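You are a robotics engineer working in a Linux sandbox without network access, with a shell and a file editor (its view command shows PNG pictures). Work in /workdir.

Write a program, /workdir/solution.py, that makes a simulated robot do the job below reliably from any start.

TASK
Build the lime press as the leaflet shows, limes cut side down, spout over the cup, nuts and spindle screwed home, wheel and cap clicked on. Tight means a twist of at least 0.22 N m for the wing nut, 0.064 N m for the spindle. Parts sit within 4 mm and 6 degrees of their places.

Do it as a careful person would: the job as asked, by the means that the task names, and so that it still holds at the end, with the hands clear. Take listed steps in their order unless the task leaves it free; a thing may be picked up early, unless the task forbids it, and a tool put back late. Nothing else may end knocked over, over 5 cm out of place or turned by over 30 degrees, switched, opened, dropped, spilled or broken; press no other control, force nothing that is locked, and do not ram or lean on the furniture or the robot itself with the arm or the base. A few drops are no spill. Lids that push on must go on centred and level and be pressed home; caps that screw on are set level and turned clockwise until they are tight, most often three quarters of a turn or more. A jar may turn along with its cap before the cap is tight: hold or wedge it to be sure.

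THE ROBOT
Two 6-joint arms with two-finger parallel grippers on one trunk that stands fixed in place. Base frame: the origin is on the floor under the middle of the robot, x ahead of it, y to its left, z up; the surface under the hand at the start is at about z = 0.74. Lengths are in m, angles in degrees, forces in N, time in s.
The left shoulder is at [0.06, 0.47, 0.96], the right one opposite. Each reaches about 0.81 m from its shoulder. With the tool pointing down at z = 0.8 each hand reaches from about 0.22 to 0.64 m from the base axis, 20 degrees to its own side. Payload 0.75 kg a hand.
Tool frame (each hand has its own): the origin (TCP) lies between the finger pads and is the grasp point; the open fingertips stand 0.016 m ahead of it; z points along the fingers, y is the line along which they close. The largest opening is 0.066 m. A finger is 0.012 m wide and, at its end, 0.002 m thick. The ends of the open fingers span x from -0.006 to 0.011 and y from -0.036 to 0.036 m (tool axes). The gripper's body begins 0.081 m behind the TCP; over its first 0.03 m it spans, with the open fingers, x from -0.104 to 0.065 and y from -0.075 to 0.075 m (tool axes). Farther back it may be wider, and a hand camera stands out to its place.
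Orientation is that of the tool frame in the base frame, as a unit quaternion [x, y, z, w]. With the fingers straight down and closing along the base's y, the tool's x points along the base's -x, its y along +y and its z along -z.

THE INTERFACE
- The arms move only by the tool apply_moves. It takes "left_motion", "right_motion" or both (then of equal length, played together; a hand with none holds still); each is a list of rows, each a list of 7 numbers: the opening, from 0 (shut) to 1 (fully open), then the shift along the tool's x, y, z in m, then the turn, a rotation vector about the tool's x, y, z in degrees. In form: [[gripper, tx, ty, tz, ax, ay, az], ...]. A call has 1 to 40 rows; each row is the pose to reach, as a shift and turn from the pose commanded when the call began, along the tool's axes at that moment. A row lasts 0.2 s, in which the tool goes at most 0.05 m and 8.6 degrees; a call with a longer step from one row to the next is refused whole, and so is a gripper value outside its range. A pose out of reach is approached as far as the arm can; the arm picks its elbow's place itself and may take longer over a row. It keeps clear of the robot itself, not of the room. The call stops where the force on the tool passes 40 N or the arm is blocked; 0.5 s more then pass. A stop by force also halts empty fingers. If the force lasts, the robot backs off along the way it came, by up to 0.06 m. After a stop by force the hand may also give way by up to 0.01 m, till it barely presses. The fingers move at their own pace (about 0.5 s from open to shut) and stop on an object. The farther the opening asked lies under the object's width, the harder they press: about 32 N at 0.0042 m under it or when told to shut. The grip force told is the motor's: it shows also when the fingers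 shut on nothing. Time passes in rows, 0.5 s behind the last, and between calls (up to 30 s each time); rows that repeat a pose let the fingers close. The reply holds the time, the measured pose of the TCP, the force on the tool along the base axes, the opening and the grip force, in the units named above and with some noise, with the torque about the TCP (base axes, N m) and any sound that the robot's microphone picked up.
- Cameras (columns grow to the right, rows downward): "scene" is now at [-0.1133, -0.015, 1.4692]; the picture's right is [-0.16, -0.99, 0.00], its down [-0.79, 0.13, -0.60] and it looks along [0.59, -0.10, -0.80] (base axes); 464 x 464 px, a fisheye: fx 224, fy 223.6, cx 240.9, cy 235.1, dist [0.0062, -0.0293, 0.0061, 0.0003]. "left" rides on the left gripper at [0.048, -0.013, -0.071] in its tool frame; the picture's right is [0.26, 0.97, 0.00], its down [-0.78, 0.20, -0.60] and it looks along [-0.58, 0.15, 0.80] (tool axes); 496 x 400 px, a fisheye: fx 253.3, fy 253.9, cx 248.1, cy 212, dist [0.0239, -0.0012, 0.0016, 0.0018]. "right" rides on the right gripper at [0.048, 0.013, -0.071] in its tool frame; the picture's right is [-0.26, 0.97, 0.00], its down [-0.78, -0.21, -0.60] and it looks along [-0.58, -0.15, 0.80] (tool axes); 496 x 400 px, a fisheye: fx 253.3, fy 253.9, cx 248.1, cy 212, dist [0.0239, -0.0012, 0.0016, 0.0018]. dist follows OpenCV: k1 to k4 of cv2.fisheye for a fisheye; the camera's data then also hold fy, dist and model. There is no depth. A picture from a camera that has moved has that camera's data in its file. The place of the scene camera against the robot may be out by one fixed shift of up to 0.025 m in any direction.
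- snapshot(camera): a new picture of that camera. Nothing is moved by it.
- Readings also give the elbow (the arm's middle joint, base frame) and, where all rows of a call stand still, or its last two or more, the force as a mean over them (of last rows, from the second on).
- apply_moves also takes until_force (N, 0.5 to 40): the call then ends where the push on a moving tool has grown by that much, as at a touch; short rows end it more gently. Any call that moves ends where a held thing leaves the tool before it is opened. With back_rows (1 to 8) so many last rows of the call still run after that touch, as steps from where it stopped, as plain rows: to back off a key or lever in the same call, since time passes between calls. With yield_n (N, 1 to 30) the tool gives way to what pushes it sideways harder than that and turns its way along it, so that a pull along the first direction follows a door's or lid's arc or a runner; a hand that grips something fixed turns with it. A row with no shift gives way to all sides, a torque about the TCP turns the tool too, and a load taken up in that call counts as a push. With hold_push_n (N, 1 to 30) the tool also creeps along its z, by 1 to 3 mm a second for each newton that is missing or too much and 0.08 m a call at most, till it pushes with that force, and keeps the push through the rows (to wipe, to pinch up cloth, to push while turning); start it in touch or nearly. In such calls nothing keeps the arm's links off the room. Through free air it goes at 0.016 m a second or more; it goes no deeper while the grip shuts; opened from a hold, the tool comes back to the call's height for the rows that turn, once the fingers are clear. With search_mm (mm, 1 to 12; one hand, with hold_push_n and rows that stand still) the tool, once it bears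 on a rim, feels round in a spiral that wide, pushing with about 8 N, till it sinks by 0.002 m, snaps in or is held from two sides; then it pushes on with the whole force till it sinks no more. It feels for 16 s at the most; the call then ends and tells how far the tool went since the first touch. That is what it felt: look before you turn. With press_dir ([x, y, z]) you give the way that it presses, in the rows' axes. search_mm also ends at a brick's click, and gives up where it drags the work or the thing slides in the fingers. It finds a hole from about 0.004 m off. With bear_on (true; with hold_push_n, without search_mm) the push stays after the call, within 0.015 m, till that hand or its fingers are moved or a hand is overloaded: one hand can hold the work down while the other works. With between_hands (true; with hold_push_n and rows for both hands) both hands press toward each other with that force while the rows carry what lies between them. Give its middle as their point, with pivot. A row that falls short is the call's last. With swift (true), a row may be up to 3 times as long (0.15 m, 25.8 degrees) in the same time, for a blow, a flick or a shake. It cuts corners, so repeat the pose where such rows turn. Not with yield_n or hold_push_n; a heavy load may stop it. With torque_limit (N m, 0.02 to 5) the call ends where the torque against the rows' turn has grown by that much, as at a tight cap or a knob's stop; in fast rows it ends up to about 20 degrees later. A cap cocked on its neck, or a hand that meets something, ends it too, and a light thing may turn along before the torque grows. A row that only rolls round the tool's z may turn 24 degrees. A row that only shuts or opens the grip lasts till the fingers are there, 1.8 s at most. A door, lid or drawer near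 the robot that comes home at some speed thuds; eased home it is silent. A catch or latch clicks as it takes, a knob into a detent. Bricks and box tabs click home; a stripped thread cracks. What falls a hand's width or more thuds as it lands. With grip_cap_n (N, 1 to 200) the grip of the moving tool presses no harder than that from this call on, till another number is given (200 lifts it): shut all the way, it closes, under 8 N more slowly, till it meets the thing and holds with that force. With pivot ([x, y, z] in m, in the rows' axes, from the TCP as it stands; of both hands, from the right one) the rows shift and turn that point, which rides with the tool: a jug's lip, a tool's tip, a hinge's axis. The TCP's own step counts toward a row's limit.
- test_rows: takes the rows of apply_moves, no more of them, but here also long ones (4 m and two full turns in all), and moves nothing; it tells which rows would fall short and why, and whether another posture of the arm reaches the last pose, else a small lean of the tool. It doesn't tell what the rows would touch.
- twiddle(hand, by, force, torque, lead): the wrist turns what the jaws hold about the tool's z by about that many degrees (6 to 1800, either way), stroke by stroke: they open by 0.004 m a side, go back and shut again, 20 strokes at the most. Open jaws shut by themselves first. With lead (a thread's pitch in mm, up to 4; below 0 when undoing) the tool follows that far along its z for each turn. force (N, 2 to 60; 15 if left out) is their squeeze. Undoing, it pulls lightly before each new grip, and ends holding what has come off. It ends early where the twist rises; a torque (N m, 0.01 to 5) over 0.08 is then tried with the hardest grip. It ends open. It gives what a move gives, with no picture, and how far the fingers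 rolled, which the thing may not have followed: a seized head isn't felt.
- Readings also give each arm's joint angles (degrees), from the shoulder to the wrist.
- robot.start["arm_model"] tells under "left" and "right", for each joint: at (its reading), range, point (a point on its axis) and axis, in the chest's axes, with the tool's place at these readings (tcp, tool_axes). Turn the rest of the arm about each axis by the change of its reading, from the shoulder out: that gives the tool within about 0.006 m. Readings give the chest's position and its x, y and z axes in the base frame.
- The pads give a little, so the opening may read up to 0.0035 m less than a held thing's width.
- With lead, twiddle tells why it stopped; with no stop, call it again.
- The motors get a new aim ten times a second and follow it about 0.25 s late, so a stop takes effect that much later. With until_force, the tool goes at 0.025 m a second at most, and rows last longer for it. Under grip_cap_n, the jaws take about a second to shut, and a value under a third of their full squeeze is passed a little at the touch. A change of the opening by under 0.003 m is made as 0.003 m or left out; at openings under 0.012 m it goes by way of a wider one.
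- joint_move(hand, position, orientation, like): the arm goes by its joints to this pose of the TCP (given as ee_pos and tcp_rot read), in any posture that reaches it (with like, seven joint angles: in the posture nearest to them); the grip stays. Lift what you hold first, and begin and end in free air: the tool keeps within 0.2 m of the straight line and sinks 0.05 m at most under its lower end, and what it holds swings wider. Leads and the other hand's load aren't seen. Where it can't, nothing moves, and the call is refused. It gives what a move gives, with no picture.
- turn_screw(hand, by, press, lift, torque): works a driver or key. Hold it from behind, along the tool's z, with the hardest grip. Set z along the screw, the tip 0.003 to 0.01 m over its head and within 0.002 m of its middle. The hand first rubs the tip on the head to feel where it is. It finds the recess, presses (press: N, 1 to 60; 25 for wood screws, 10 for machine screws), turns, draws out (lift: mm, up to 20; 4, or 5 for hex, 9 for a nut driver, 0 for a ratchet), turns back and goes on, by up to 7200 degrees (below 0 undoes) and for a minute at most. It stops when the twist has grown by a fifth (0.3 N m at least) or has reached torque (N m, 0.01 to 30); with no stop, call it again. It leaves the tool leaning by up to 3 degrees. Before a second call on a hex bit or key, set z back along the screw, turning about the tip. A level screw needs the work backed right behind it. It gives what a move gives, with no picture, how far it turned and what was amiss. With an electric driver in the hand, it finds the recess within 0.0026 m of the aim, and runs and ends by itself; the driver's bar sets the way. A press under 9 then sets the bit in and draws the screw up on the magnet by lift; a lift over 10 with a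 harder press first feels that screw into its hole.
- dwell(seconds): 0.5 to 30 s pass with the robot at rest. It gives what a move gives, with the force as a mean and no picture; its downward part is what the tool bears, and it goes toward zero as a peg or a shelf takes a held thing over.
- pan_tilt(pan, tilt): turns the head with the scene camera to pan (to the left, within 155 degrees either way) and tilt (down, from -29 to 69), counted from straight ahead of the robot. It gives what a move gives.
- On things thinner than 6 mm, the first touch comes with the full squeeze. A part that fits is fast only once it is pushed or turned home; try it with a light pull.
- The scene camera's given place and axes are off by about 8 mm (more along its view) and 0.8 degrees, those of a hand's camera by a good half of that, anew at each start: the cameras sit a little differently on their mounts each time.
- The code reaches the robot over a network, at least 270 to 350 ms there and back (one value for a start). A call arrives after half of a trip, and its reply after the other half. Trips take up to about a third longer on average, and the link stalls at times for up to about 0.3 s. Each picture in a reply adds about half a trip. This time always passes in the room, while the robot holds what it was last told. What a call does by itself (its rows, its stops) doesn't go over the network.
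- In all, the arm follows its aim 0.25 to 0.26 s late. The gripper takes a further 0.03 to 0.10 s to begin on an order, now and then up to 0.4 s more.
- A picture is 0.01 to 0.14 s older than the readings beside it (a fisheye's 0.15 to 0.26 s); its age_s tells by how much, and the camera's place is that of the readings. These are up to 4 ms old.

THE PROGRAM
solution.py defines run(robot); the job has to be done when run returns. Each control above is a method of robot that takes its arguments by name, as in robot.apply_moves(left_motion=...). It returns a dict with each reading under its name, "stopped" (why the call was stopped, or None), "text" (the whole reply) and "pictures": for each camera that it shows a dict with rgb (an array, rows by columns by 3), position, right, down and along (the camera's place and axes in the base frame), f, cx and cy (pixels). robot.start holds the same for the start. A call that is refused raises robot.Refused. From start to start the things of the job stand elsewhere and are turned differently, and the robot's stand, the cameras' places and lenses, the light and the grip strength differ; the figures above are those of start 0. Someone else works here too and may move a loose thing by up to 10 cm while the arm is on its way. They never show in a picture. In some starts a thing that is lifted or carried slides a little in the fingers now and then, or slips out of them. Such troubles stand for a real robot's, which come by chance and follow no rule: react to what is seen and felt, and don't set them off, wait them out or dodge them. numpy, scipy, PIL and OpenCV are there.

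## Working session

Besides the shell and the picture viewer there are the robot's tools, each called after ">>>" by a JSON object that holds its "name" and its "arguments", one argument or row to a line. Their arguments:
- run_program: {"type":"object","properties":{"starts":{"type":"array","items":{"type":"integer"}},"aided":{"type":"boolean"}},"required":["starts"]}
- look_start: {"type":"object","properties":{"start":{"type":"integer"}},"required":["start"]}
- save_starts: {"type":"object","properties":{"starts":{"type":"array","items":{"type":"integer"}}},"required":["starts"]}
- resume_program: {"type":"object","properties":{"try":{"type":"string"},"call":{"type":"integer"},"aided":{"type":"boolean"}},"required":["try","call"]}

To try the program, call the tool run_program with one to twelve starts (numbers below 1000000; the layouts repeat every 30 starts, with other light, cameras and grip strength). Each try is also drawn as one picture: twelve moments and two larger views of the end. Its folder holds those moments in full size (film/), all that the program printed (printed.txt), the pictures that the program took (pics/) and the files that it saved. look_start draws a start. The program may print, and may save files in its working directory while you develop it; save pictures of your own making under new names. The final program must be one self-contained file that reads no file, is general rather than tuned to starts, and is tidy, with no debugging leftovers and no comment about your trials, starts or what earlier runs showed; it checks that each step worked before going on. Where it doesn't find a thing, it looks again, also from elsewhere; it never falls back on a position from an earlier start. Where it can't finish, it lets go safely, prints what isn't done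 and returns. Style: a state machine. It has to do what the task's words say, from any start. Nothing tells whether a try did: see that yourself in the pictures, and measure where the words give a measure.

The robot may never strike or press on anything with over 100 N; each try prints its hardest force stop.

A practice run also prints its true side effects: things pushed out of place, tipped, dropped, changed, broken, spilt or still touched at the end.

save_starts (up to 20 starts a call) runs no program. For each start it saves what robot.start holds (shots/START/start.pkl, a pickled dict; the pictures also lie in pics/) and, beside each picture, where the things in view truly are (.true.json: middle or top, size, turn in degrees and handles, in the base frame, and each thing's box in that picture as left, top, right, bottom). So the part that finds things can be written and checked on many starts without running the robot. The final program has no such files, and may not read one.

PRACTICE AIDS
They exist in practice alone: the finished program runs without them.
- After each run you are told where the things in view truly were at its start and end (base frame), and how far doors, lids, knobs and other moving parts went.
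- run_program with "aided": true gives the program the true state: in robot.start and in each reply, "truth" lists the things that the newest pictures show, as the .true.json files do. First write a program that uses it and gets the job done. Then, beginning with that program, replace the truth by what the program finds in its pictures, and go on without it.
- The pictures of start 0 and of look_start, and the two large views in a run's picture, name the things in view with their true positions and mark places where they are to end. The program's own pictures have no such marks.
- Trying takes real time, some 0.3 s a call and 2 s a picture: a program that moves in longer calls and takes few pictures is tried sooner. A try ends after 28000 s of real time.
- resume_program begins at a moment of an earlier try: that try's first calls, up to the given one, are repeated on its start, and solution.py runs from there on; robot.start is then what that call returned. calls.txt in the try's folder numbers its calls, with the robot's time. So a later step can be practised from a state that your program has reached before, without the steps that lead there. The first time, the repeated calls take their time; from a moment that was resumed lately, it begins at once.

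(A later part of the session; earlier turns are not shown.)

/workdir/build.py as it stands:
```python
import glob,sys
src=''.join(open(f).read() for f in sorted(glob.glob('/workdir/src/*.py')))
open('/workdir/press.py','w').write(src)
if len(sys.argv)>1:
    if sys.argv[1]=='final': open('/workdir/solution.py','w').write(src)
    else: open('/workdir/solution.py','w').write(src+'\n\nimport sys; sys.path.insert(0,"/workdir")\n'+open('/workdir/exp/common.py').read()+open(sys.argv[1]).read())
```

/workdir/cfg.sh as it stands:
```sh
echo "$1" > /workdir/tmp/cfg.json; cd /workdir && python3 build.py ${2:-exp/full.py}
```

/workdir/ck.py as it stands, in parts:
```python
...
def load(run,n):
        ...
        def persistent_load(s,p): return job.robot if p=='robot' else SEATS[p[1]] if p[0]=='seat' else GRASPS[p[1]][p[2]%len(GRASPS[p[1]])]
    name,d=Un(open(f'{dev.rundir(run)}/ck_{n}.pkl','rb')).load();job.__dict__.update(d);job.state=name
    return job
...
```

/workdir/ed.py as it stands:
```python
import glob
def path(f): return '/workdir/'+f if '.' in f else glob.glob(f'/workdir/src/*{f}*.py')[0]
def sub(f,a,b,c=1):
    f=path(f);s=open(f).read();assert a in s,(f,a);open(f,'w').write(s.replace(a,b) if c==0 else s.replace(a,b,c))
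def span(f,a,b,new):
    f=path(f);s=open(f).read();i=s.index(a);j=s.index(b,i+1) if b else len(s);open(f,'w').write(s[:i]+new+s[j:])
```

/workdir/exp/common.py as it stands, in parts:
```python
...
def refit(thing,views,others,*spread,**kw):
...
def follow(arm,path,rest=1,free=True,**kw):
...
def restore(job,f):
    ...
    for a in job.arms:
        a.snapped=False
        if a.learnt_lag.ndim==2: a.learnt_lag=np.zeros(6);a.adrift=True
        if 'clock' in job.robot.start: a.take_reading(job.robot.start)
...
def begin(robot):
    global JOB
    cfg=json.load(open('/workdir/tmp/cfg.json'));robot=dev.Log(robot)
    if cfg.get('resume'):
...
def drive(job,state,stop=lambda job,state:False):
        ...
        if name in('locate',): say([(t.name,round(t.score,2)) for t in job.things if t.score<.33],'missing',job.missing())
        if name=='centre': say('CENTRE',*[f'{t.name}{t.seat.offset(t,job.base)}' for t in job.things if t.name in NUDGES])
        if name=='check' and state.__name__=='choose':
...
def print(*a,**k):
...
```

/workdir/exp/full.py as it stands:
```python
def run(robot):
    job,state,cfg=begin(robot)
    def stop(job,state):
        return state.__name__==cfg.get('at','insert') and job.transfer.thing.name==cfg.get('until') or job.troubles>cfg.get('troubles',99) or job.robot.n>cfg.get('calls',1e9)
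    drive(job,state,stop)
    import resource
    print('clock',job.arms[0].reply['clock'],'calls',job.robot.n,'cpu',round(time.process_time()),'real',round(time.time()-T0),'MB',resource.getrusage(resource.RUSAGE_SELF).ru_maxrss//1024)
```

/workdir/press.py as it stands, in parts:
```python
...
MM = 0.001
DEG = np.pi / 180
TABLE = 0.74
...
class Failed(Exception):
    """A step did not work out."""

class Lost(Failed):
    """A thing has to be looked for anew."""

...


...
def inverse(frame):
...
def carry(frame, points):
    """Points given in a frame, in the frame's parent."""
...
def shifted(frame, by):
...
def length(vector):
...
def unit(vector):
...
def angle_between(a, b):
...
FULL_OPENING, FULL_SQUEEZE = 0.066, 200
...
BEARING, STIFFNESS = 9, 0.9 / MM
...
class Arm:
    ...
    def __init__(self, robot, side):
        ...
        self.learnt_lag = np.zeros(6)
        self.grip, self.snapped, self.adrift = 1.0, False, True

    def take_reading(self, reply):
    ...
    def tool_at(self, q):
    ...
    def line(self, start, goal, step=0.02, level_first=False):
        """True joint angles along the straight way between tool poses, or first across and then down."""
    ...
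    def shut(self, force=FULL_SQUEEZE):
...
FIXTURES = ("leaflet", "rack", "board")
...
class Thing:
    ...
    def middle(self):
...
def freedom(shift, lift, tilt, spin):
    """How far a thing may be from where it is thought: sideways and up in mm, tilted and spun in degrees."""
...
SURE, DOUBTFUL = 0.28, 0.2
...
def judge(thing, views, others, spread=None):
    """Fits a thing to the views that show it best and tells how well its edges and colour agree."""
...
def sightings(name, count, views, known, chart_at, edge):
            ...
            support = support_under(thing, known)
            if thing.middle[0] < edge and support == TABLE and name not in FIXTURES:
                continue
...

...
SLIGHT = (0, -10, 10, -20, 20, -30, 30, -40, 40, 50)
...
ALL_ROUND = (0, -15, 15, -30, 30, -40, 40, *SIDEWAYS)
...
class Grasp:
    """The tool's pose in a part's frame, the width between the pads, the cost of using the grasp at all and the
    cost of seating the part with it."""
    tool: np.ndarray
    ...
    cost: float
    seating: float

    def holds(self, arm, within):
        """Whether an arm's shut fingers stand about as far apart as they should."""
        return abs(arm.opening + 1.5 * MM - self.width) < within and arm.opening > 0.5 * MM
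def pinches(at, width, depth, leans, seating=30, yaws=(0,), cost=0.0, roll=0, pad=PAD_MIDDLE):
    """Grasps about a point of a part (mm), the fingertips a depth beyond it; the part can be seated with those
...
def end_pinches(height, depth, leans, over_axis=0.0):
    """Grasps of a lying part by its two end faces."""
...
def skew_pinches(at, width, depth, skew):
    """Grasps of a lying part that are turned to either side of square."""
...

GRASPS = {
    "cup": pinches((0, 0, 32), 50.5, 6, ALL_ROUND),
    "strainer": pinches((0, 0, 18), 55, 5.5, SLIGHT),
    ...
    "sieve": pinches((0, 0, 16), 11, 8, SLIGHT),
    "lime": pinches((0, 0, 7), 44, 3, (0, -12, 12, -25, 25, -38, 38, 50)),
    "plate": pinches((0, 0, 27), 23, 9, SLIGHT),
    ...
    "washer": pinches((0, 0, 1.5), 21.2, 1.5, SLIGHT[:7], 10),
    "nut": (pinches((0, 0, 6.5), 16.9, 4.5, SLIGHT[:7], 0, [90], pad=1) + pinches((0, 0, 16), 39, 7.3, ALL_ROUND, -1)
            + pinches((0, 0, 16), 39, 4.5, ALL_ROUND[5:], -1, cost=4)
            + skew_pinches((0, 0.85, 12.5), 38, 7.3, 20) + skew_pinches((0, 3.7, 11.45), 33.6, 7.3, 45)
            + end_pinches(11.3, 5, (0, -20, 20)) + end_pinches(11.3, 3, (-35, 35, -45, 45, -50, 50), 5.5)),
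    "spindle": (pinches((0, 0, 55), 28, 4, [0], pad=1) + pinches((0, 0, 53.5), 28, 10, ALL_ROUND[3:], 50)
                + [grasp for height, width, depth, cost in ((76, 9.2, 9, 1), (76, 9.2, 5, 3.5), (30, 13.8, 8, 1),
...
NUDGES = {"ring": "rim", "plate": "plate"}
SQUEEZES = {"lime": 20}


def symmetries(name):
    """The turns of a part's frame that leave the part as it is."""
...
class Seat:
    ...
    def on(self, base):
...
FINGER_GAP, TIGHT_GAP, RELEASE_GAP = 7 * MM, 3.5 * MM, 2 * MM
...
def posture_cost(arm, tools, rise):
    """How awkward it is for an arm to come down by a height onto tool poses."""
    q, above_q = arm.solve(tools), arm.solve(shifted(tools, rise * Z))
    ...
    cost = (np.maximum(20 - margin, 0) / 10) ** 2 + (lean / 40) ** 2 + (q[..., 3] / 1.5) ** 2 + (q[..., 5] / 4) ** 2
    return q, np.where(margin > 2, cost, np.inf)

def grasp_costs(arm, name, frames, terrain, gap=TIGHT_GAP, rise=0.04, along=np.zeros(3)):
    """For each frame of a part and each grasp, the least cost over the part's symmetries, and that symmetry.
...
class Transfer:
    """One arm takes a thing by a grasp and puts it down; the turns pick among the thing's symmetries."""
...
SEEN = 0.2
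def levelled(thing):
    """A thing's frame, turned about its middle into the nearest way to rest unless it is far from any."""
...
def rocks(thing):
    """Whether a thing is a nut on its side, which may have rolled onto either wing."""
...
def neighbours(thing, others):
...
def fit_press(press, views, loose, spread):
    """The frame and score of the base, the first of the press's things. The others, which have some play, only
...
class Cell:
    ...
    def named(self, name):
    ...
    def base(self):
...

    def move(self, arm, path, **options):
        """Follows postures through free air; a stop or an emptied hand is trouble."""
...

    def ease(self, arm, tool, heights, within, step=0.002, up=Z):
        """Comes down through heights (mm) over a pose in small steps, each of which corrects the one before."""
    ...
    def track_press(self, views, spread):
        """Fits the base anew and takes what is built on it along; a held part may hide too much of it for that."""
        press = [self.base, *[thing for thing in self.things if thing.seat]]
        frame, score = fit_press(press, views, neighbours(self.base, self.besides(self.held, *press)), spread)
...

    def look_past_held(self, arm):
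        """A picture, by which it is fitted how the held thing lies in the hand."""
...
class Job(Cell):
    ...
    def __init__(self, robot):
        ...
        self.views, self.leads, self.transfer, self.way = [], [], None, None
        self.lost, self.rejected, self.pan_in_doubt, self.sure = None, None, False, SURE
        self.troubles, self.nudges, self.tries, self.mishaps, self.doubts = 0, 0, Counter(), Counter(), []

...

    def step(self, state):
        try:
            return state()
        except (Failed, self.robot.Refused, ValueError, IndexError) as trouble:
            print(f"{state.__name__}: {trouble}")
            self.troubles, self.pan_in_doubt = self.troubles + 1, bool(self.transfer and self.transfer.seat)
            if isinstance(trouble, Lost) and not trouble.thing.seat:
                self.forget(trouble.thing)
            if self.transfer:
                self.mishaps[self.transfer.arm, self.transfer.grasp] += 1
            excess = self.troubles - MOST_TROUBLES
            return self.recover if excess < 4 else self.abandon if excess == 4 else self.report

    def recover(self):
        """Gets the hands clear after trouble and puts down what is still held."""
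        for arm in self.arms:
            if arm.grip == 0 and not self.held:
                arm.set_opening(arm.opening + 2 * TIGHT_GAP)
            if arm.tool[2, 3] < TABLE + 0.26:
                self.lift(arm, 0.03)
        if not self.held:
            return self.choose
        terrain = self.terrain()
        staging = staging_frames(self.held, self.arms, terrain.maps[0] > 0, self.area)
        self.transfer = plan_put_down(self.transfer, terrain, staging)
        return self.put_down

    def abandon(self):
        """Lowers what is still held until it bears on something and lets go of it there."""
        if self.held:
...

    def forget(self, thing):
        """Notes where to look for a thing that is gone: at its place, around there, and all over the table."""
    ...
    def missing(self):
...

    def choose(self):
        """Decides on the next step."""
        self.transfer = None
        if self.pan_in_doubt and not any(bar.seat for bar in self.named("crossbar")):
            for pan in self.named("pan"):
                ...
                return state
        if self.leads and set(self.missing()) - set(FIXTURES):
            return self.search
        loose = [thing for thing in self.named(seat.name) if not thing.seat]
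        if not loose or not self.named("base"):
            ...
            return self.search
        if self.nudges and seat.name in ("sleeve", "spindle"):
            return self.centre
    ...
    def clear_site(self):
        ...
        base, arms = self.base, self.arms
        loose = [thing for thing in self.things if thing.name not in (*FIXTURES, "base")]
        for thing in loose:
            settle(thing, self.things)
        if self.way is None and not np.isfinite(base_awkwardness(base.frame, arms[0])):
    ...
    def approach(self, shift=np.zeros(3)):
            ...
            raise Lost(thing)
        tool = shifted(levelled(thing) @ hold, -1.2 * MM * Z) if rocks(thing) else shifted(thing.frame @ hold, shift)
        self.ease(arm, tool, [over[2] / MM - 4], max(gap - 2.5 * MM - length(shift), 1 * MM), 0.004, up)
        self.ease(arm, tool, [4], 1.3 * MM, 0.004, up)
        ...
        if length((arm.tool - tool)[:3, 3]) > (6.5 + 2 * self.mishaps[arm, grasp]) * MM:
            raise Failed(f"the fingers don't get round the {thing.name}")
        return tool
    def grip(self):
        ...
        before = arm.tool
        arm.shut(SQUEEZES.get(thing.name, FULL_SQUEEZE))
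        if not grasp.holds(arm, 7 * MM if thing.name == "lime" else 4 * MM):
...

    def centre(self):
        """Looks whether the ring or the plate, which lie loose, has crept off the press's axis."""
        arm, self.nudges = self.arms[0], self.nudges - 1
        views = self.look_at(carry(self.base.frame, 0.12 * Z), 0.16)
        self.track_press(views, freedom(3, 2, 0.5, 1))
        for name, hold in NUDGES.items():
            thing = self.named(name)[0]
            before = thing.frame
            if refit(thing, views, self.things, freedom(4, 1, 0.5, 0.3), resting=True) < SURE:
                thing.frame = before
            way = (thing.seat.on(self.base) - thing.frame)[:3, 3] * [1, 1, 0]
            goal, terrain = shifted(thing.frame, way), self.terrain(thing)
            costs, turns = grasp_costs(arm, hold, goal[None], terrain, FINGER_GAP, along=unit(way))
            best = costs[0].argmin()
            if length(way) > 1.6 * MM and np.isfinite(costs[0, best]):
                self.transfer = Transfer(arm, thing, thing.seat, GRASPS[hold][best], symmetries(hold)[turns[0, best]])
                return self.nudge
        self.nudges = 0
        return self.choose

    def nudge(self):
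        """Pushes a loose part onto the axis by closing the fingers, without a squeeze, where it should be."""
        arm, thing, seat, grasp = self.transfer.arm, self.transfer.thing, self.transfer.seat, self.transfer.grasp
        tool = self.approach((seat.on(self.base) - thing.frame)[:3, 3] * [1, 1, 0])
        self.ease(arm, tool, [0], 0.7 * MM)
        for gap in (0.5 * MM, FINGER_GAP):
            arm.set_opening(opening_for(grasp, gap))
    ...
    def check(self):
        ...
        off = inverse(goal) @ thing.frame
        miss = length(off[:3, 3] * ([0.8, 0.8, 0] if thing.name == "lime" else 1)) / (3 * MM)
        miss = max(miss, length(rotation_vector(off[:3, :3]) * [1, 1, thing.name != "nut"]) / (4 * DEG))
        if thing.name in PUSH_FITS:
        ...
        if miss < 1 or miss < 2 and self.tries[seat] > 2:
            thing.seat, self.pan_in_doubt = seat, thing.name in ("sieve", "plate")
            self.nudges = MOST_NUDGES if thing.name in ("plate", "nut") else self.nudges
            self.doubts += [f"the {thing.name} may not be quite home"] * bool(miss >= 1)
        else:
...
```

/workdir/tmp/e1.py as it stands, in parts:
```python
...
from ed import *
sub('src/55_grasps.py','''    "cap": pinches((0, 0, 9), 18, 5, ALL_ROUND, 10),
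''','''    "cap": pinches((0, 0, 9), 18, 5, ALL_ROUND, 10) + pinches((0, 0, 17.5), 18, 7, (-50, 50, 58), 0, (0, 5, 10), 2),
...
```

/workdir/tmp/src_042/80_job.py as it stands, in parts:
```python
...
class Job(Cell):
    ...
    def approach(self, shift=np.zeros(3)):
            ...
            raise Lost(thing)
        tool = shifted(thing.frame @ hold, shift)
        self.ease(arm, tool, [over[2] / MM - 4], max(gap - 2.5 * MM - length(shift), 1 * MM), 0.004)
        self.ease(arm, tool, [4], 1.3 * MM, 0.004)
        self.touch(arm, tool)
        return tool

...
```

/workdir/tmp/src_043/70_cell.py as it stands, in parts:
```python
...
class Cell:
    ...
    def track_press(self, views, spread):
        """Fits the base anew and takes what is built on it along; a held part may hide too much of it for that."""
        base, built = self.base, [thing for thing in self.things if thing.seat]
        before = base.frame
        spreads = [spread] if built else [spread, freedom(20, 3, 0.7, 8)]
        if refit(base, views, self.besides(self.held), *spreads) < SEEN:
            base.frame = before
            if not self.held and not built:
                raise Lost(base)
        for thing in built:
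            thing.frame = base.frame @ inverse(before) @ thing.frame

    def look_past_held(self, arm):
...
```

```bash
cd /workdir && cat > /tmp/e4.py <<'EOF'
import sys; sys.path.insert(0,'/workdir')
from ed import *
sub('50_find','if thing.middle[0] < edge and support','if thing.middle[0] < edge - 5 * MM and support')
# E, G
sub('00_head','''class Lost(Failed):''','''class Blocked(Failed):
    """An arm did not get where it was sent."""

    def __init__(self, arm, why="has met something"):
        super().__init__(f"the {arm.side} hand {why}")
        self.arm = arm


class Lost(Failed):''')
sub('10_arm','''        self.grip, self.snapped, self.adrift = 1.0, False, True
''','''        self.grip, self.snapped, self.adrift, self.snags = 1.0, False, True, []
''')
sub('60_plan','''    """How awkward it is for an arm to come down by a height onto tool poses."""''','''    """How awkward it is for an arm to come down by a height onto tool poses; it shuns those where it was blocked."""''')
sub('60_plan','''    return q, np.where(margin > 2, cost, np.inf)''','''    for snag in arm.snags:
        near = np.maximum(1 - length(tools[..., :3, 3] - snag[:3, 3]) / 0.15, 0)
        cost = cost + near * (4 + 6 * np.maximum(1 - angle_between(tools[..., :3, 2], snag[:3, 2]) / (35 * DEG), 0))
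    return q, np.where(margin > 2, cost, np.inf)''')
span('70_cell','''    def move(self, arm''','''    def ease(''','''    def move(self, arm, path, rest=1, free=True):
        """Follows postures; a stop, an emptied hand or a touch in what should be free air is trouble."""
        width = arm.opening
        stopped = arm.follow(path, rest, free)
        if self.held and arm.grip == 0:
            self.held.frame = arm.tool @ self.in_hand
            if arm.opening < max(width - 6 * MM, 0.8 * MM):
                dropped, self.held = self.held, None
                raise Lost(dropped, "has slipped out of the fingers")
        if stopped:
            raise Blocked(arm, f"was stopped: {stopped}")
        if free and arm.force[2] > 1.6 * BEARING and (arm.tool - arm.tool_at(path[-1]))[2, 3] > 2 * MM:
            raise Blocked(arm)

    def go(self, arm, tool, step=0.015, rest=2, level_first=False):
        self.move(arm, arm.line(arm.tool, tool, step, level_first), rest=rest)
        if rest and length((arm.tool - tool)[:3, 3]) > 13 * MM:
            raise Blocked(arm)

''')
span('80_job','''    def step(self, state):''','''    def recover(''','''    def step(self, state):
        try:
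            return state()
        except (Failed, self.robot.Refused, ValueError, IndexError) as trouble:
            print(f"{state.__name__}: {trouble}")
            self.note(trouble, state)
        if self.troubles < MOST_TROUBLES + 4:
            return self.recover
        return self.report if state in (self.abandon, self.finish) else self.abandon

    def note(self, trouble, state):
        """Draws the lessons from a step that failed."""
        self.troubles += 5 if state == self.recover else 1
        self.pan_in_doubt = self.pan_in_doubt or bool(self.transfer and self.transfer.seat)
        if self.transfer:
            self.mishaps[self.transfer.arm, self.transfer.grasp] += 1
        if isinstance(trouble, Lost) and not trouble.thing.seat:
            self.forget(trouble.thing)
        if isinstance(trouble, Blocked):
            trouble.arm.snags.append(trouble.arm.tool)
            self.suspect = np.array([*trouble.arm.tool[:2, 3], TABLE])
        elif state == self.choose:
            self.forget_snags()

    def forget_snags(self):
        for arm in self.arms:
            arm.snags.clear()

''')
sub('80_job','''        self.lost, self.rejected, self.pan_in_doubt, self.sure = None, None, False, SURE
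''','''        self.lost, self.rejected, self.suspect, self.pan_in_doubt, self.sure = None, None, None, False, SURE
''')
sub('80_job','''    def forget(self, thing):''','''    def review(self):
        """Looks whether the loose things round a place where a hand was blocked still lie where they did."""
        spot, self.suspect = self.suspect, None
        near = [thing for thing in self.loose() if length((thing.middle - spot)[:2]) < 0.2]
        views = self.look_at(spot, 0.28) if near else []
        for thing in near if views else []:
            if judge(replace(thing), views, self.besides(thing)) < SURE and self.inspect(thing) < SEEN:
                self.forget(thing)
        return self.choose

    def loose(self):
        return [thing for thing in self.things if not thing.seat and thing.name not in (*FIXTURES, "base")]

    def forget(self, thing):''')
sub('80_job','''        loose = [thing for thing in self.things if thing.name not in (*FIXTURES, "base")]
        for thing in loose:
            settle''','''        for thing in self.loose():
            settle''')
sub('80_job','''        for thing in loose:
            later = terrain_in_turn''','''        for thing in self.loose():
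            later = terrain_in_turn''')
sub('80_job','''        if self.leads and set(self.missing()) - set(FIXTURES):
            return self.search
''','''        if self.suspect is not None:
            return self.review
        if self.leads and set(self.missing()) - set(FIXTURES):
            return self.search
''')
sub('80_job','''            raise Failed(f"the fingers don't get round the {thing.name}")''','''            raise Blocked(arm, f"doesn't get round the {thing.name}")''')
sub('80_job','''            thing.seat, self.pan_in_doubt = seat, thing.name in ("sieve", "plate")
''','''            thing.seat, self.pan_in_doubt = seat, thing.name in ("sieve", "plate")
            self.forget_snags()
''')
# A
sub('80_job','''        tool = shifted(levelled(thing) @ hold, -1.2 * MM * Z) if rocks(thing) else shifted(thing.frame @ hold, shift)
''','''        tool = shifted(thing.frame @ hold, shift)
        if rocks(thing):
            tool = tool if grasp.width > 36 * MM else levelled(thing) @ hold
            tool = shifted(tool, max(abs(tool[2, 1]) * arm.opening / 2 - 5 * MM, -1.2 * MM) * Z)
''')
sub('80_job','arm.shut(SQUEEZES.get(thing.name, FULL_SQUEEZE))','arm.shut(grasp.squeeze)')
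sub('55_grasps','''SQUEEZES = {"lime": 20}
''','')
sub('55_grasps','''    """The tool's pose in a part's frame, the width between the pads, the cost of using the grasp at all and the
    cost of seating the part with it."""''','''    """The tool's pose in a part's frame, the width between the pads, the cost of using the grasp at all, the cost
    of seating the part with it, and the most force that the fingers may use."""''')
sub('55_grasps','''    seating: float

    def holds''','''    seating: float
    squeeze: float = FULL_SQUEEZE

    def holds''')
sub('55_grasps','''GRASPS = {
''','''def gently(squeeze, grasps):
    return [replace(grasp, squeeze=squeeze) for grasp in grasps]


GRASPS = {
''')
sub('55_grasps','''"lime": pinches((0, 0, 7), 44, 3, (0, -12, 12, -25, 25, -38, 38, 50)),''','''"lime": gently(20, pinches((0, 0, 7), 44, 3, (0, -12, 12, -25, 25, -38, 38, 50))),''')
span('55_grasps','''    "nut": (pinches''','''            + end_pinches(11.3, 5''','''    "nut": (pinches((0, 0, 6.5), 16.9, 4.5, SLIGHT[:7], 0, [90], pad=1)
            + gently(16, pinches((0, 0, 16), 39, 7.3, ALL_ROUND, -1)
                     + pinches((0, 0, 16), 39, 4.5, ALL_ROUND[5:], -1, cost=4)
                     + skew_pinches((0, 0.85, 12.5), 38, 7.3, 20) + skew_pinches((0, 3.7, 11.45), 33.6, 7.3, 45))
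''')
# D
sub('80_job','''        if self.nudges and seat.name in ("sleeve", "spindle"):''','''        if self.nudges and seat.name in ("lime", "sleeve", "spindle"):''')
sub('80_job','''MOST_NUDGES if thing.name in ("plate", "nut") else self.nudges''','''MOST_NUDGES if thing.name in ("sieve", "plate", "nut") else self.nudges''')
sub('80_job','''        miss = length(off[:3, 3] * ([0.8, 0.8, 0] if thing.name == "lime" else 1)) / (3 * MM)
''','''        miss = length(off[:3, 3] * {"lime": (0.8, 0.8, 0), "plate": (0.55, 0.55, 1)}.get(thing.name, 1)) / (3 * MM)
''')
span('80_job','''    def centre(self):''','''    def nudge(self):''','''    def centre(self):
        """Looks whether the ring or the plate, which lie loose, has crept off the press's axis. Under the crossbar
        only the ring can be reached, and it takes the plate along."""
        arm, self.nudges = self.arms[0], self.nudges - 1
        views = self.look_at(carry(self.base.frame, 0.12 * Z), 0.16)
        self.track_press(views, freedom(3, 2, 0.5, 1))
        ways = {}
        for thing in [thing for name in NUDGES for thing in self.named(name) if thing.seat]:
            before = thing.frame
            if refit(thing, views, self.things, freedom(4, 1, 0.5, 0.3), resting=True) < SURE:
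                thing.frame = before
            ways[thing] = (thing.seat.on(self.base) - thing.frame)[:3, 3] * [1, 1, 0]
        least = {"ring": 1.6 * MM, "plate": 1.6 * MM}
        if self.barred():
            least = {"ring": 1 * MM if max(map(length, ways.values())) > 2.6 * MM else np.inf, "plate": np.inf}
        for thing, way in ways.items():
            hold, goal = NUDGES[thing.name], shifted(thing.frame, way)
            costs, turns = grasp_costs(arm, hold, goal[None], self.terrain(thing), FINGER_GAP, along=unit(way))
            best = costs[0].argmin()
            if length(way) > least[thing.name] and np.isfinite(costs[0, best]):
                self.transfer = Transfer(arm, thing, thing.seat, GRASPS[hold][best], symmetries(hold)[turns[0, best]])
                return self.nudge
        self.nudges = 0
        return self.choose

''')
sub('80_job','''        if self.pan_in_doubt and not any(bar.seat for bar in self.named("crossbar")):''','''        if self.pan_in_doubt and not self.barred():''')
sub('80_job','''    def choose(self):''','''    def barred(self):
        return any(bar.seat for bar in self.named("crossbar"))

    def choose(self):''')
s=open('/workdir/exp/common.py').read()
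s=s.replace("for t in job.things if t.name in NUDGES])","for t in job.things if t.name in NUDGES and t.seat])").replace("        a.snapped=False\n","        a.snapped=False;a.__dict__.setdefault('snags',[])\n")
open('/workdir/exp/common.py','w').write(s)
sub('ck.py','job.state=name','job.state=name;[a.__dict__.setdefault("snags",[]) for a in job.arms]')
EOF
python3 /tmp/e4.py; python3 build.py; awk 'length>120{print FILENAME": "FNR}' src/*; grep -h CENTRE runs/04[23]_start*/trace.txt | cut -c1-120
```

```text
420 976s/966 CENTRE ring[-1.7 -0.2 -0.2] plate[-2.2 -1.5  1.2]
436 1009s/984 CENTRE ring[-0.2 -0.2 -0. ] plate[-2.  -1.4  1.1]
452 1042s/1002 CENTRE ring[-0.6 -0.5 -0.3] plate[-0.8 -0.7  0.8]
917 2142s/1816 CENTRE ring[-1.5 -0.8  0. ] plate[-0.8 -0.7  0.8]
936 2180s/1835 CENTRE ring[0.3 0.  0.7] plate[-1.5 -1.1  1.2]
951 2213s/1853 CENTRE ring[ 0.4 -0.1  0.6] plate[ 0.3 -1.   1.8]
528 1145s/1155 CENTRE ring[ 0.7 -1.6 -0.1] plate[ 0.2 -1.5  0.6]
544 1181s/1175 CENTRE ring[ 0.1 -0.1  0.1] plate[ 0.4 -1.1  0.7]
995 2242s/1928 CENTRE ring[-0.3  0.   0.1] plate[-0.3 -0.9  0.8]
452 1112s/1006 CENTRE ring[-0.9  1.  -0.2] plate[-0.3  0.6  0.8]
856 2078s/1709 CENTRE ring[-0.9  0.6  0.4] plate[-0.7  0.6  1. ]
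403 932s/943 CENTRE ring[ 1.  -0.2  0.1] plate[ 0.1 -1.   0.8]
473 1119s/1081 CENTRE ring[ 1.2  0.  -0.1] plate[ 0.9 -0.4  0.7]
991 2324s/1972 CENTRE ring[1.1 0.  0.2] plate[ 1.  -0.8  1.2]
398 936s/931 CENTRE ring[0.5 1.5 0.1] plate[0.4 1.4 1.2]
416 972s/949 CENTRE ring[0.7 1.3 0.1] plate[0.8 1.4 0.8]
854 2023s/1723 CENTRE ring[-2.6  1.3  0.3] plate[0.8 1.4 0.8]
871 2057s/1742 CENTRE ring[-0.3 -0.7  0.2] plate[-1.1 -0.1  0.9]
412 899s/938 CENTRE ring[ 0.5 -1.  -0.1] plate[-0.4  0.5  0.7]
890 2057s/1807 CENTRE ring[ 0.4 -0.8  0.1] plate[-0.6  0.5  1. ]
337 773s/861 CENTRE ring[ 0.2  0.4 -0.3] plate[-1.6 -0.3  0.6]
352 805s/877 CENTRE ring[ 0.3  0.7 -0.3] plate[-0.2  0.2  1. ]
475 1035s/1044 CENTRE ring[0.5 0.9 0.5] plate[-1.5  1.   1.5]
492 1080s/1066 CENTRE ring[0.1 1.3 0.4] plate[-0.4 -0.   0.9]
1010 2359s/1985 CENTRE ring[-1.   0.7  0.3] plate[-2.  -0.2  0.9]
1027 2401s/2007 CENTRE ring[-1.   0.9  0.1] plate[ 0.2 -0.1  1. ]
486 1138s/1131 CENTRE ring[0.4 0.3 0.3] plate[ 0.4 -1.9  1.5]
505 1184s/1153 CENTRE ring[3.3 0.3 0.5] plate[-0.  -0.   1.3]
522 1226s/1175 CENTRE ring[-0.5  0.2  0.3] plate[ 1.  -0.7  1.3]
1053 2438s/2113 CENTRE ring[-2.6  0.2  0.4] plate[ 1.  -0.7  1.3]
1071 2484s/2133 CENTRE ring[-0.2  0.2  0.3] plate[-2.4 -0.4  1.3]
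1082 2518s/2152 CENTRE ring[-0.6  0.6  0.2] plate[-3.1 -0.   1.2]
1099 2562s/2174 CENTRE ring[-0.8  0.3  0.1] plate[ 0.  -0.2  1.3]
467 1020s/1094 CENTRE ring[ 2.9  0.4 -0.4] plate[2.5 0.4 1. ]
483 1058s/1117 CENTRE ring[ 0.2 -0.4  0.3] plate[2.1 0.3 1.1]
499 1094s/1137 CENTRE ring[0.3 0.3 0.2] plate[0.8 0.4 1.2]
954 2140s/1959 CENTRE ring[-1.4 -0.2  0.2] plate[-2.5  0.1  1.1]
966 2168s/1979 CENTRE ring[-1.4 -0.2  0.2] plate[-0.   0.   1.3]
969 2173s/1988 CENTRE ring[-1.4 -0.2  0.2] plate[-0.   0.   1.3]
972 2177s/1997 CENTRE ring[-1.4 -0.2  0.2] plate[-0.   0.   1.3]
392 898s/998 CENTRE ring[0.4 2.6 0.1] plate[1.  2.2 1.4]
411 934s/1018 CENTRE ring[0.7 1.4 0. ] plate[1.5 2.4 1.1]
428 974s/1038 CENTRE ring[0.2 1.7 0. ] plate[-0.   0.   1.9]
449 1021s/1060 CENTRE ring[ 0.1  1.6 -0.2] plate[ 0.1 -0.1  1. ]
876 2008s/1827 CENTRE ring[0.5 1.3 0.1] plate[-0.2  0.   1.2]
454 1133s/1136 CENTRE ring[0.7 0.9 0.5] plate[0.4 1.2 1. ]
330 773s/914 CENTRE ring[0.5 1.  0.2] plate[-0.3  1.   1.2]
872 2061s/1889 CENTRE ring[-1.1  1.1  0.4] plate[-2.2  1.   1.6]
889 2094s/1909 CENTRE ring[-1.1  0.9  0.4] plate[0.3 0.9 2.4]
403 944s/964 CENTRE ring[-0.6 -0.9  0.5] plate[-0.4 -0.7  1.1]
818 1958s/1725 CENTRE ring[-1.7 -0.7  0.8] plate[-0.4 -0.7  1.1]
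833 1994s/1743 CENTRE ring[ 0.5 -0.1  1. ] plate[-0.7  0.   1.7]
440 1055s/1110 CENTRE ring[-0.3  1.2  0.2] plate[-0.9  1.7  1.2]
457 1098s/1132 CENTRE ring[ 0.3  2.1 -0. ] plate[-0.   0.   1.3]
475 1142s/1154 CENTRE ring[-0.5  0.5 -0.1] plate[0.5 1.6 1.1]
495 1189s/1177 CENTRE ring[-1.   0.1 -0.2] plate[-0.5 -0.1  0.8]
1063 2428s/2139 CENTRE ring[-1.  -0.  -0.3] plate[-1.  -0.7  0.8]
378 931s/1024 CENTRE ring[ 0.9 -0.3 -0.5] plate[0.6 1.  0.5]
478 1129s/1159 CENTRE ring[-1.8  2.   0.5] plate[-2.8  2.3  0.8]
496 1167s/1179 CENTRE ring[-0.5  1.1  0.2] plate[-2.1  2.5  1. ]
512 1209s/1201 CENTRE ring[-0.8  0.8  0.3] plate[0.1 0.4 1.1]
390 931s/991 CENTRE ring[ 0.4 -1.8  0. ] plate[ 1.1 -1.1  0.9]
409 975s/1011 CENTRE ring[ 0.4 -2.6 -0.3] plate[ 1.1 -1.1  0.9]
427 1017s/1032 CENTRE ring[-1.2 -2.9 -0.7] plate[ 1.1 -1.1  0.9]
446 1063s/1055 CENTRE ring[ 0.5  0.3 -0.2] plate[ 1.6 -0.5  1.2]
916 2176s/1890 CENTRE ring[-1.9  1.7  0.1] plate[ 0.  -0.   0.9]
932 2212s/1910 CENTRE ring[-0.1  0.   0.3] plate[-1.8  0.1  0.8]
951 2254s/1936 CENTRE ring[-0.5 -0.3 -0.2] plate[ 0.  -0.2  0.8]
```

```bash
cd /workdir && python3 - <<'EOF'
from ed import *
sub('80_job','''        least = {"ring": 1.6 * MM, "plate": 1.6 * MM}
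        if self.barred():
            least = {"ring": 1 * MM if max(map(length, ways.values())) > 2.6 * MM else np.inf, "plate": np.inf}
        for thing, way in ways.items():
''','''        least = 1.6 * MM
        if self.barred() and length(ways.popitem()[1]) > 2.6 * MM:
            least = 1 * MM
        for thing, way in ways.items():
''')
sub('80_job','length(way) > least[thing.name] and','length(way) > least and')
EOF
bash cfg.sh '{"troubles":6,"resume":["042.40",440],"state":"choose","set":{"suspect":null}}'; timeout 500 python3 mock.py | tail; python3 tr.py mock | tail -60 | cut -c1-200
```

```text
insert: the left hand has met something
insert: the left hand has met something
insert: the left hand has met something
insert: the left hand has met something
insert: the left arm can't reach
not done: spindle, wheel, cap
clock 959.5000000000026 calls 864 cpu 70 real 69 MB 252

440 right crossbar stage w30 lean0. |450 put_down.
457 left crossbar seat w30 lean0. |467 insert.. |478 check CHECK crossbar [0. 0. 0.] [ 0.2 -0.2 -0. ] True
482 right washer stage w21 lean0. |492 put_down.
499 left washer seat w21 lean10. |509 insert.. |520 check CHECK washer [-0. -0. 0.] [-0.2 0.2 0. ] True
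524 right washer stage w21 lean0. |534 put_down.
541 left washer seat w21 lean10. |551 insert.. |562 check CHECK washer [-0. -0. 0.] [-0.2 0.1 0. ] True
566 right nut stage w34 lean119. |576 put_down.
583 left nut stage w39 lean55. |593 put_down.
601 right nut stage w39 lean46. |611 put_down.
618 left nut seat w17 lean0. |628 insert...... |642 screw |660 check CHECK nut [-0. -0. 0.] [ -0.3 0.1 -63.2] True
665 left nut seat w17 lean0. |674 insert...... |687 screw |712 check CHECK nut [0. 0. 0.] [ 0.3 -0. -85.4] True |717 centre
721 right spindle stage w28 lean70. |731 put_down.
738 left spindle seat w28 lean40. |748 insert PRINT insert: the left hand has met something |751 recover |752 put_down. |759 review
764 left spindle seat w28 lean30. |774 insert PRINT insert: the left hand has met something |777 recover |778 put_down. |785 review
790 left spindle seat w28 lean40. |800 insert PRINT insert: the left hand has met something |803 recover |804 put_down. |811 review
816 left spindle seat w28 lean30. |826 insert PRINT insert: the left hand has met something |829 recover |830 put_down. |837 review
842 left spindle seat w28 lean46. |852 insert PRINT insert: the left arm can't reach |855 recover |855 put_down. |863 finish |864 report PRINT not done: spindle, wheel, cap PRINT clock 959.50000000000
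```

```bash
cd /workdir && python3 tr.py mock 738 752 | cut -c1-220; cat mock.py | head -80
```

```text
738 613s/41 fit spindle [738] 0.50 [-0. 0. -0.] [0. 0. 0.] 0.0s
738 613s/41 STATE choose
738 613s/44 STATE pick left spindle seat w28 lean40
739 620s/45 r 28 [ 300. -400. 1030.] err [ 0.1 -0. -0. ] [ 0. 0. -0.] F [0 0 0] op35.0
740 629s/45 l 37 [375. -35.5 804.8] err [-0.1 -0.1 0. ] [ 0. -0. 0.] F [0 0 0] op66.0
741 629s/45 fit spindle [741] 0.50 [ 0. 0. -0.] [ 0. -0. -0.] 0.0s
742 631s/45 l 3 [375. -5.5 789.8] err [-0.1 -0.1 0.1] [ 0. -0. 0.] F [0 0 0] op42.0
743 631s/45 fit spindle [741, 743] 0.50 [-0. -0. 0.] [-0. 0. 0.] 0.0s
744 633s/45 l 1 [375. -5.5 785.8] err [-0.1 -0.1 0.1] [ 0. -0. 0.] F [0 0 0] op42.0
745 635s/45 l 7 [375. -5.5 760.4] err [-0.1 -0.1 0.1] [ 0. -0. 0.] F [0 0 0] op42.0
746 637s/45 l 2 TOUCH [375. -5.5 756.4] err [-0.1 -0.1 0.1] [ 0. -0. 0.] F [0 0 0] op42.0
747 638s/45 l open 0.0 -> 27.5 sq0 moved [ 0. -0. -0.]
748 640s/45 l 4 [375. -5.4 781.3] err [-0.1 -0.1 0. ] [ 0. -0. 0.] F [0 0 0] op27.5
748 640s/45 STATE insert left spindle seat w28 lean40
749 648s/45 l 34 [ 458.7 218.6 1005.8] err [ 0. 0. -0.1] [-0. 0. 0.] F [0 0 0] op27.5
750 648s/45 fit HELD spindle [750] 0.50 [0. 0. 0.] [0. 0. 0.] 0.0s
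750 648s/45 fit base [750] 0.50 [0. 0. 0.] [0. 0. 0.] 0.0s
750 648s/45 fit crossbar [750] 0.50 [0. 0. 0.] [ 0. -0. 0.] 0.0s
751 651s/45 l 6 [442. 198. 977.2] err [0. 0. 0.] [-0. 0. 0.] F [0 0 0] op27.5
751 651s/45 PRINT insert: the left hand has met something
751 651s/45 STATE recover left spindle seat w28 lean40
752 653s/45 l 4 [ 442. 198. 1007.2] err [ 0.1 0. -0.1] [-0. 0. 0.] F [0 0 0] op27.5
752 653s/46 STATE put_down left spindle stage w28 lean40
"""python3 mock.py : runs solution.py (harness build) from the checkpoint in tmp/cfg.json on a kinematic mock; fits always succeed"""
import os,sys,json,pickle,numpy as np,time
sys.path.insert(0,'/workdir');os.makedirs('/workdir/runs/mock',exist_ok=True);os.chdir('/workdir/runs/mock')
import solution as S,dev
from scipy.spatial.transform import Rotation as Rot
class Refused(Exception): pass
class Mock:
    Refused=Refused
    def __init__(s):
        s.s0=pickle.load(open('/workdir/shots/0/start.pkl','rb'));s.start={'pictures':{}};s.clock=0;s.aim={};s.op={};s.rolled=0
    def reply(s,stopped=None):
        r=dict(clock=s.clock,stopped=stopped,text='',pictures={})
        for a in S.JOB.arms:
            h=a.side;q=s.aim.setdefault(h,a.aim.copy());m=q+a.lag(q,a.heading)*1.0;e,_,_,t=S.chain(a.shoulder,m)
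            r.update({h+'_joint angles':np.insert(m*a.reading_signs/S.DEG,2,0),h+'_ee_pos':t[:3,3],h+'_tcp_rot':Rot.from_matrix(t[:3,:3]).as_quat(),h+'_elbow':e,h+'_opening':s.op.setdefault(h,a.opening),h+'_grip_force':0,h+'_contact_force':[0,0,0],h+'_moment':[0,0,0]})
        return r
    def apply_moves(s,**kw):
        stop=None;s.clock+=.85
        for a in S.JOB.arms:
            rows=kw.get(a.side+'_motion')
            if not rows: continue
            json.dumps(kw);assert 1<=len(rows)<=40;rows=np.array(rows);assert np.isfinite(rows).all()
            q=s.aim.setdefault(a.side,a.aim.copy());T=a.tool_at(q)@S.pose(rows[:,1:4],Rot.from_rotvec(rows[:,4:],degrees=True).as_matrix())
            d=S.inverse(np.array([a.tool_at(q),*T[:-1]]))@T;pure=not rows[:,[1,2,4,5]].any()
            if S.length(d[:,:3,3]).max()>.05 or S.length(S.rotation_vector(d[:,:3,:3])).max()>(24 if pure else 8.6)*S.DEG: raise Refused('step')
            n=a.solve(T[-1]);n[5]=q[5]+rows[-1,6]*S.DEG if pure else n[5];assert np.isfinite(n).all() and abs(n[5])<181*S.DEG,n
            s.aim[a.side]=n;s.clock+=.2*len(rows);t=S.JOB.transfer
            w=.0076 if not t or not t.grasp else t.grasp.width
            s.op[a.side]=rows[-1,0]*.066 if rows[-1,0]>0 else w-.0005
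            if 'torque_limit' in kw:
                s.rolled+=rows[-1,6]
                if s.rolled>700: stop='torque';s.rolled=690 if s.rolled<2000 and rows[-1,6]>40 else 0
        r=s.reply(stop)
        if S.JOB.transfer and S.JOB.transfer.thing.name=='wheel' and S.JOB.transfer.seat and S.JOB.arms[0].tool[2,3]<.955 and S.JOB.held and S.JOB.tries[S.JOB.transfer.seat]: r['heard']='snap'
        return r
    def joint_move(s,hand,position,orientation,like):
        a=S.JOB.arms[hand=='right'];s.aim[hand]=np.delete(like,2)*S.DEG*a.reading_signs;return s.reply()
    def snapshot(s,camera): s.clock+=.3;return {'pictures':{camera:s.s0['pictures'][camera]}}
S.fit_pose=lambda shape,frame,*a,**k:(frame.copy(),.5);S.judge=S.explore=lambda t,*a:.5-S.length(t.middle-S.JOB.base.middle)
def aim(pan,v):
    if not hasattr(aim,"n"): aim.n=1;pan.frame=pan.frame@S.pose(axes=S.turn(S.Z,-.5))
S.aim_spout=aim
if __name__=='__main__': S.run(Mock())
```

```bash
cd /workdir && python3 - <<'EOF'
from ed import *
span('70_cell','''        press = [self.base, *[thing for''','''    def look_past_held''','''        base, built = self.base, [thing for thing in self.things if thing.seat]
        frame, score = fit_press([base, *built], views, neighbours(base, self.besides(self.held, *built)), spread)
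        if score > SEEN:
            for thing in built:
                thing.frame = frame @ inverse(base.frame) @ thing.frame
            base.frame = frame
        elif not built and not self.held:
            raise Lost(base)

''')
EOF
bash cfg.sh '{"troubles":6,"resume":["042.40",440],"state":"choose","set":{"suspect":null}}'; timeout 500 python3 mock.py | tail; python3 tr.py mock | tail -8 | cut -c1-200
```

```text
the press is built; the cap may not be quite home
clock 1024.0500000000043 calls 970 cpu 57 real 56 MB 252
721 right spindle stage w28 lean70. |731 put_down.
738 left spindle seat w28 lean40. |748 insert............. |768 regrip. |778 screw |787 check CHECK spindle [0.2 0.1 0. ] [ 0.2 -0.1 -34.4] True
792 right wheel stage w56 lean0. |802 put_down.
809 left wheel seat w56 lean0. |819 insert.. |828 click |831 check CHECK wheel [-0. -0. 0.] [-0.2 0.2 -0. ] True
835 right cap stage w18 lean0. |845 put_down.
852 left cap seat w18 lean0. |862 insert.. |871 click.. |877 press..... |888 check CHECK cap [-0. -0. 0.] [-0.2 0.2 -0. ] False
892 left cap seat w18 lean0. |901 insert.. |910 click.. |916 press..... |927 check CHECK cap [-0. -0. 0.] [-0.2 0.2 -0. ] False
931 left cap seat w18 lean0. |940 insert.. |949 click.. |955 press.... |965 check CHECK cap [-0. -0. 0.] [-0.2 0.2 -0. ] True |969 finish |970 report PRINT the press is built the cap may not be quite 
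```

```bash
cd /workdir && bash cfg.sh '{"troubles":14}'; df -h /workdir | tail -1
```

```text
/dev/vda        252G  4.6G   77G   6% /
```

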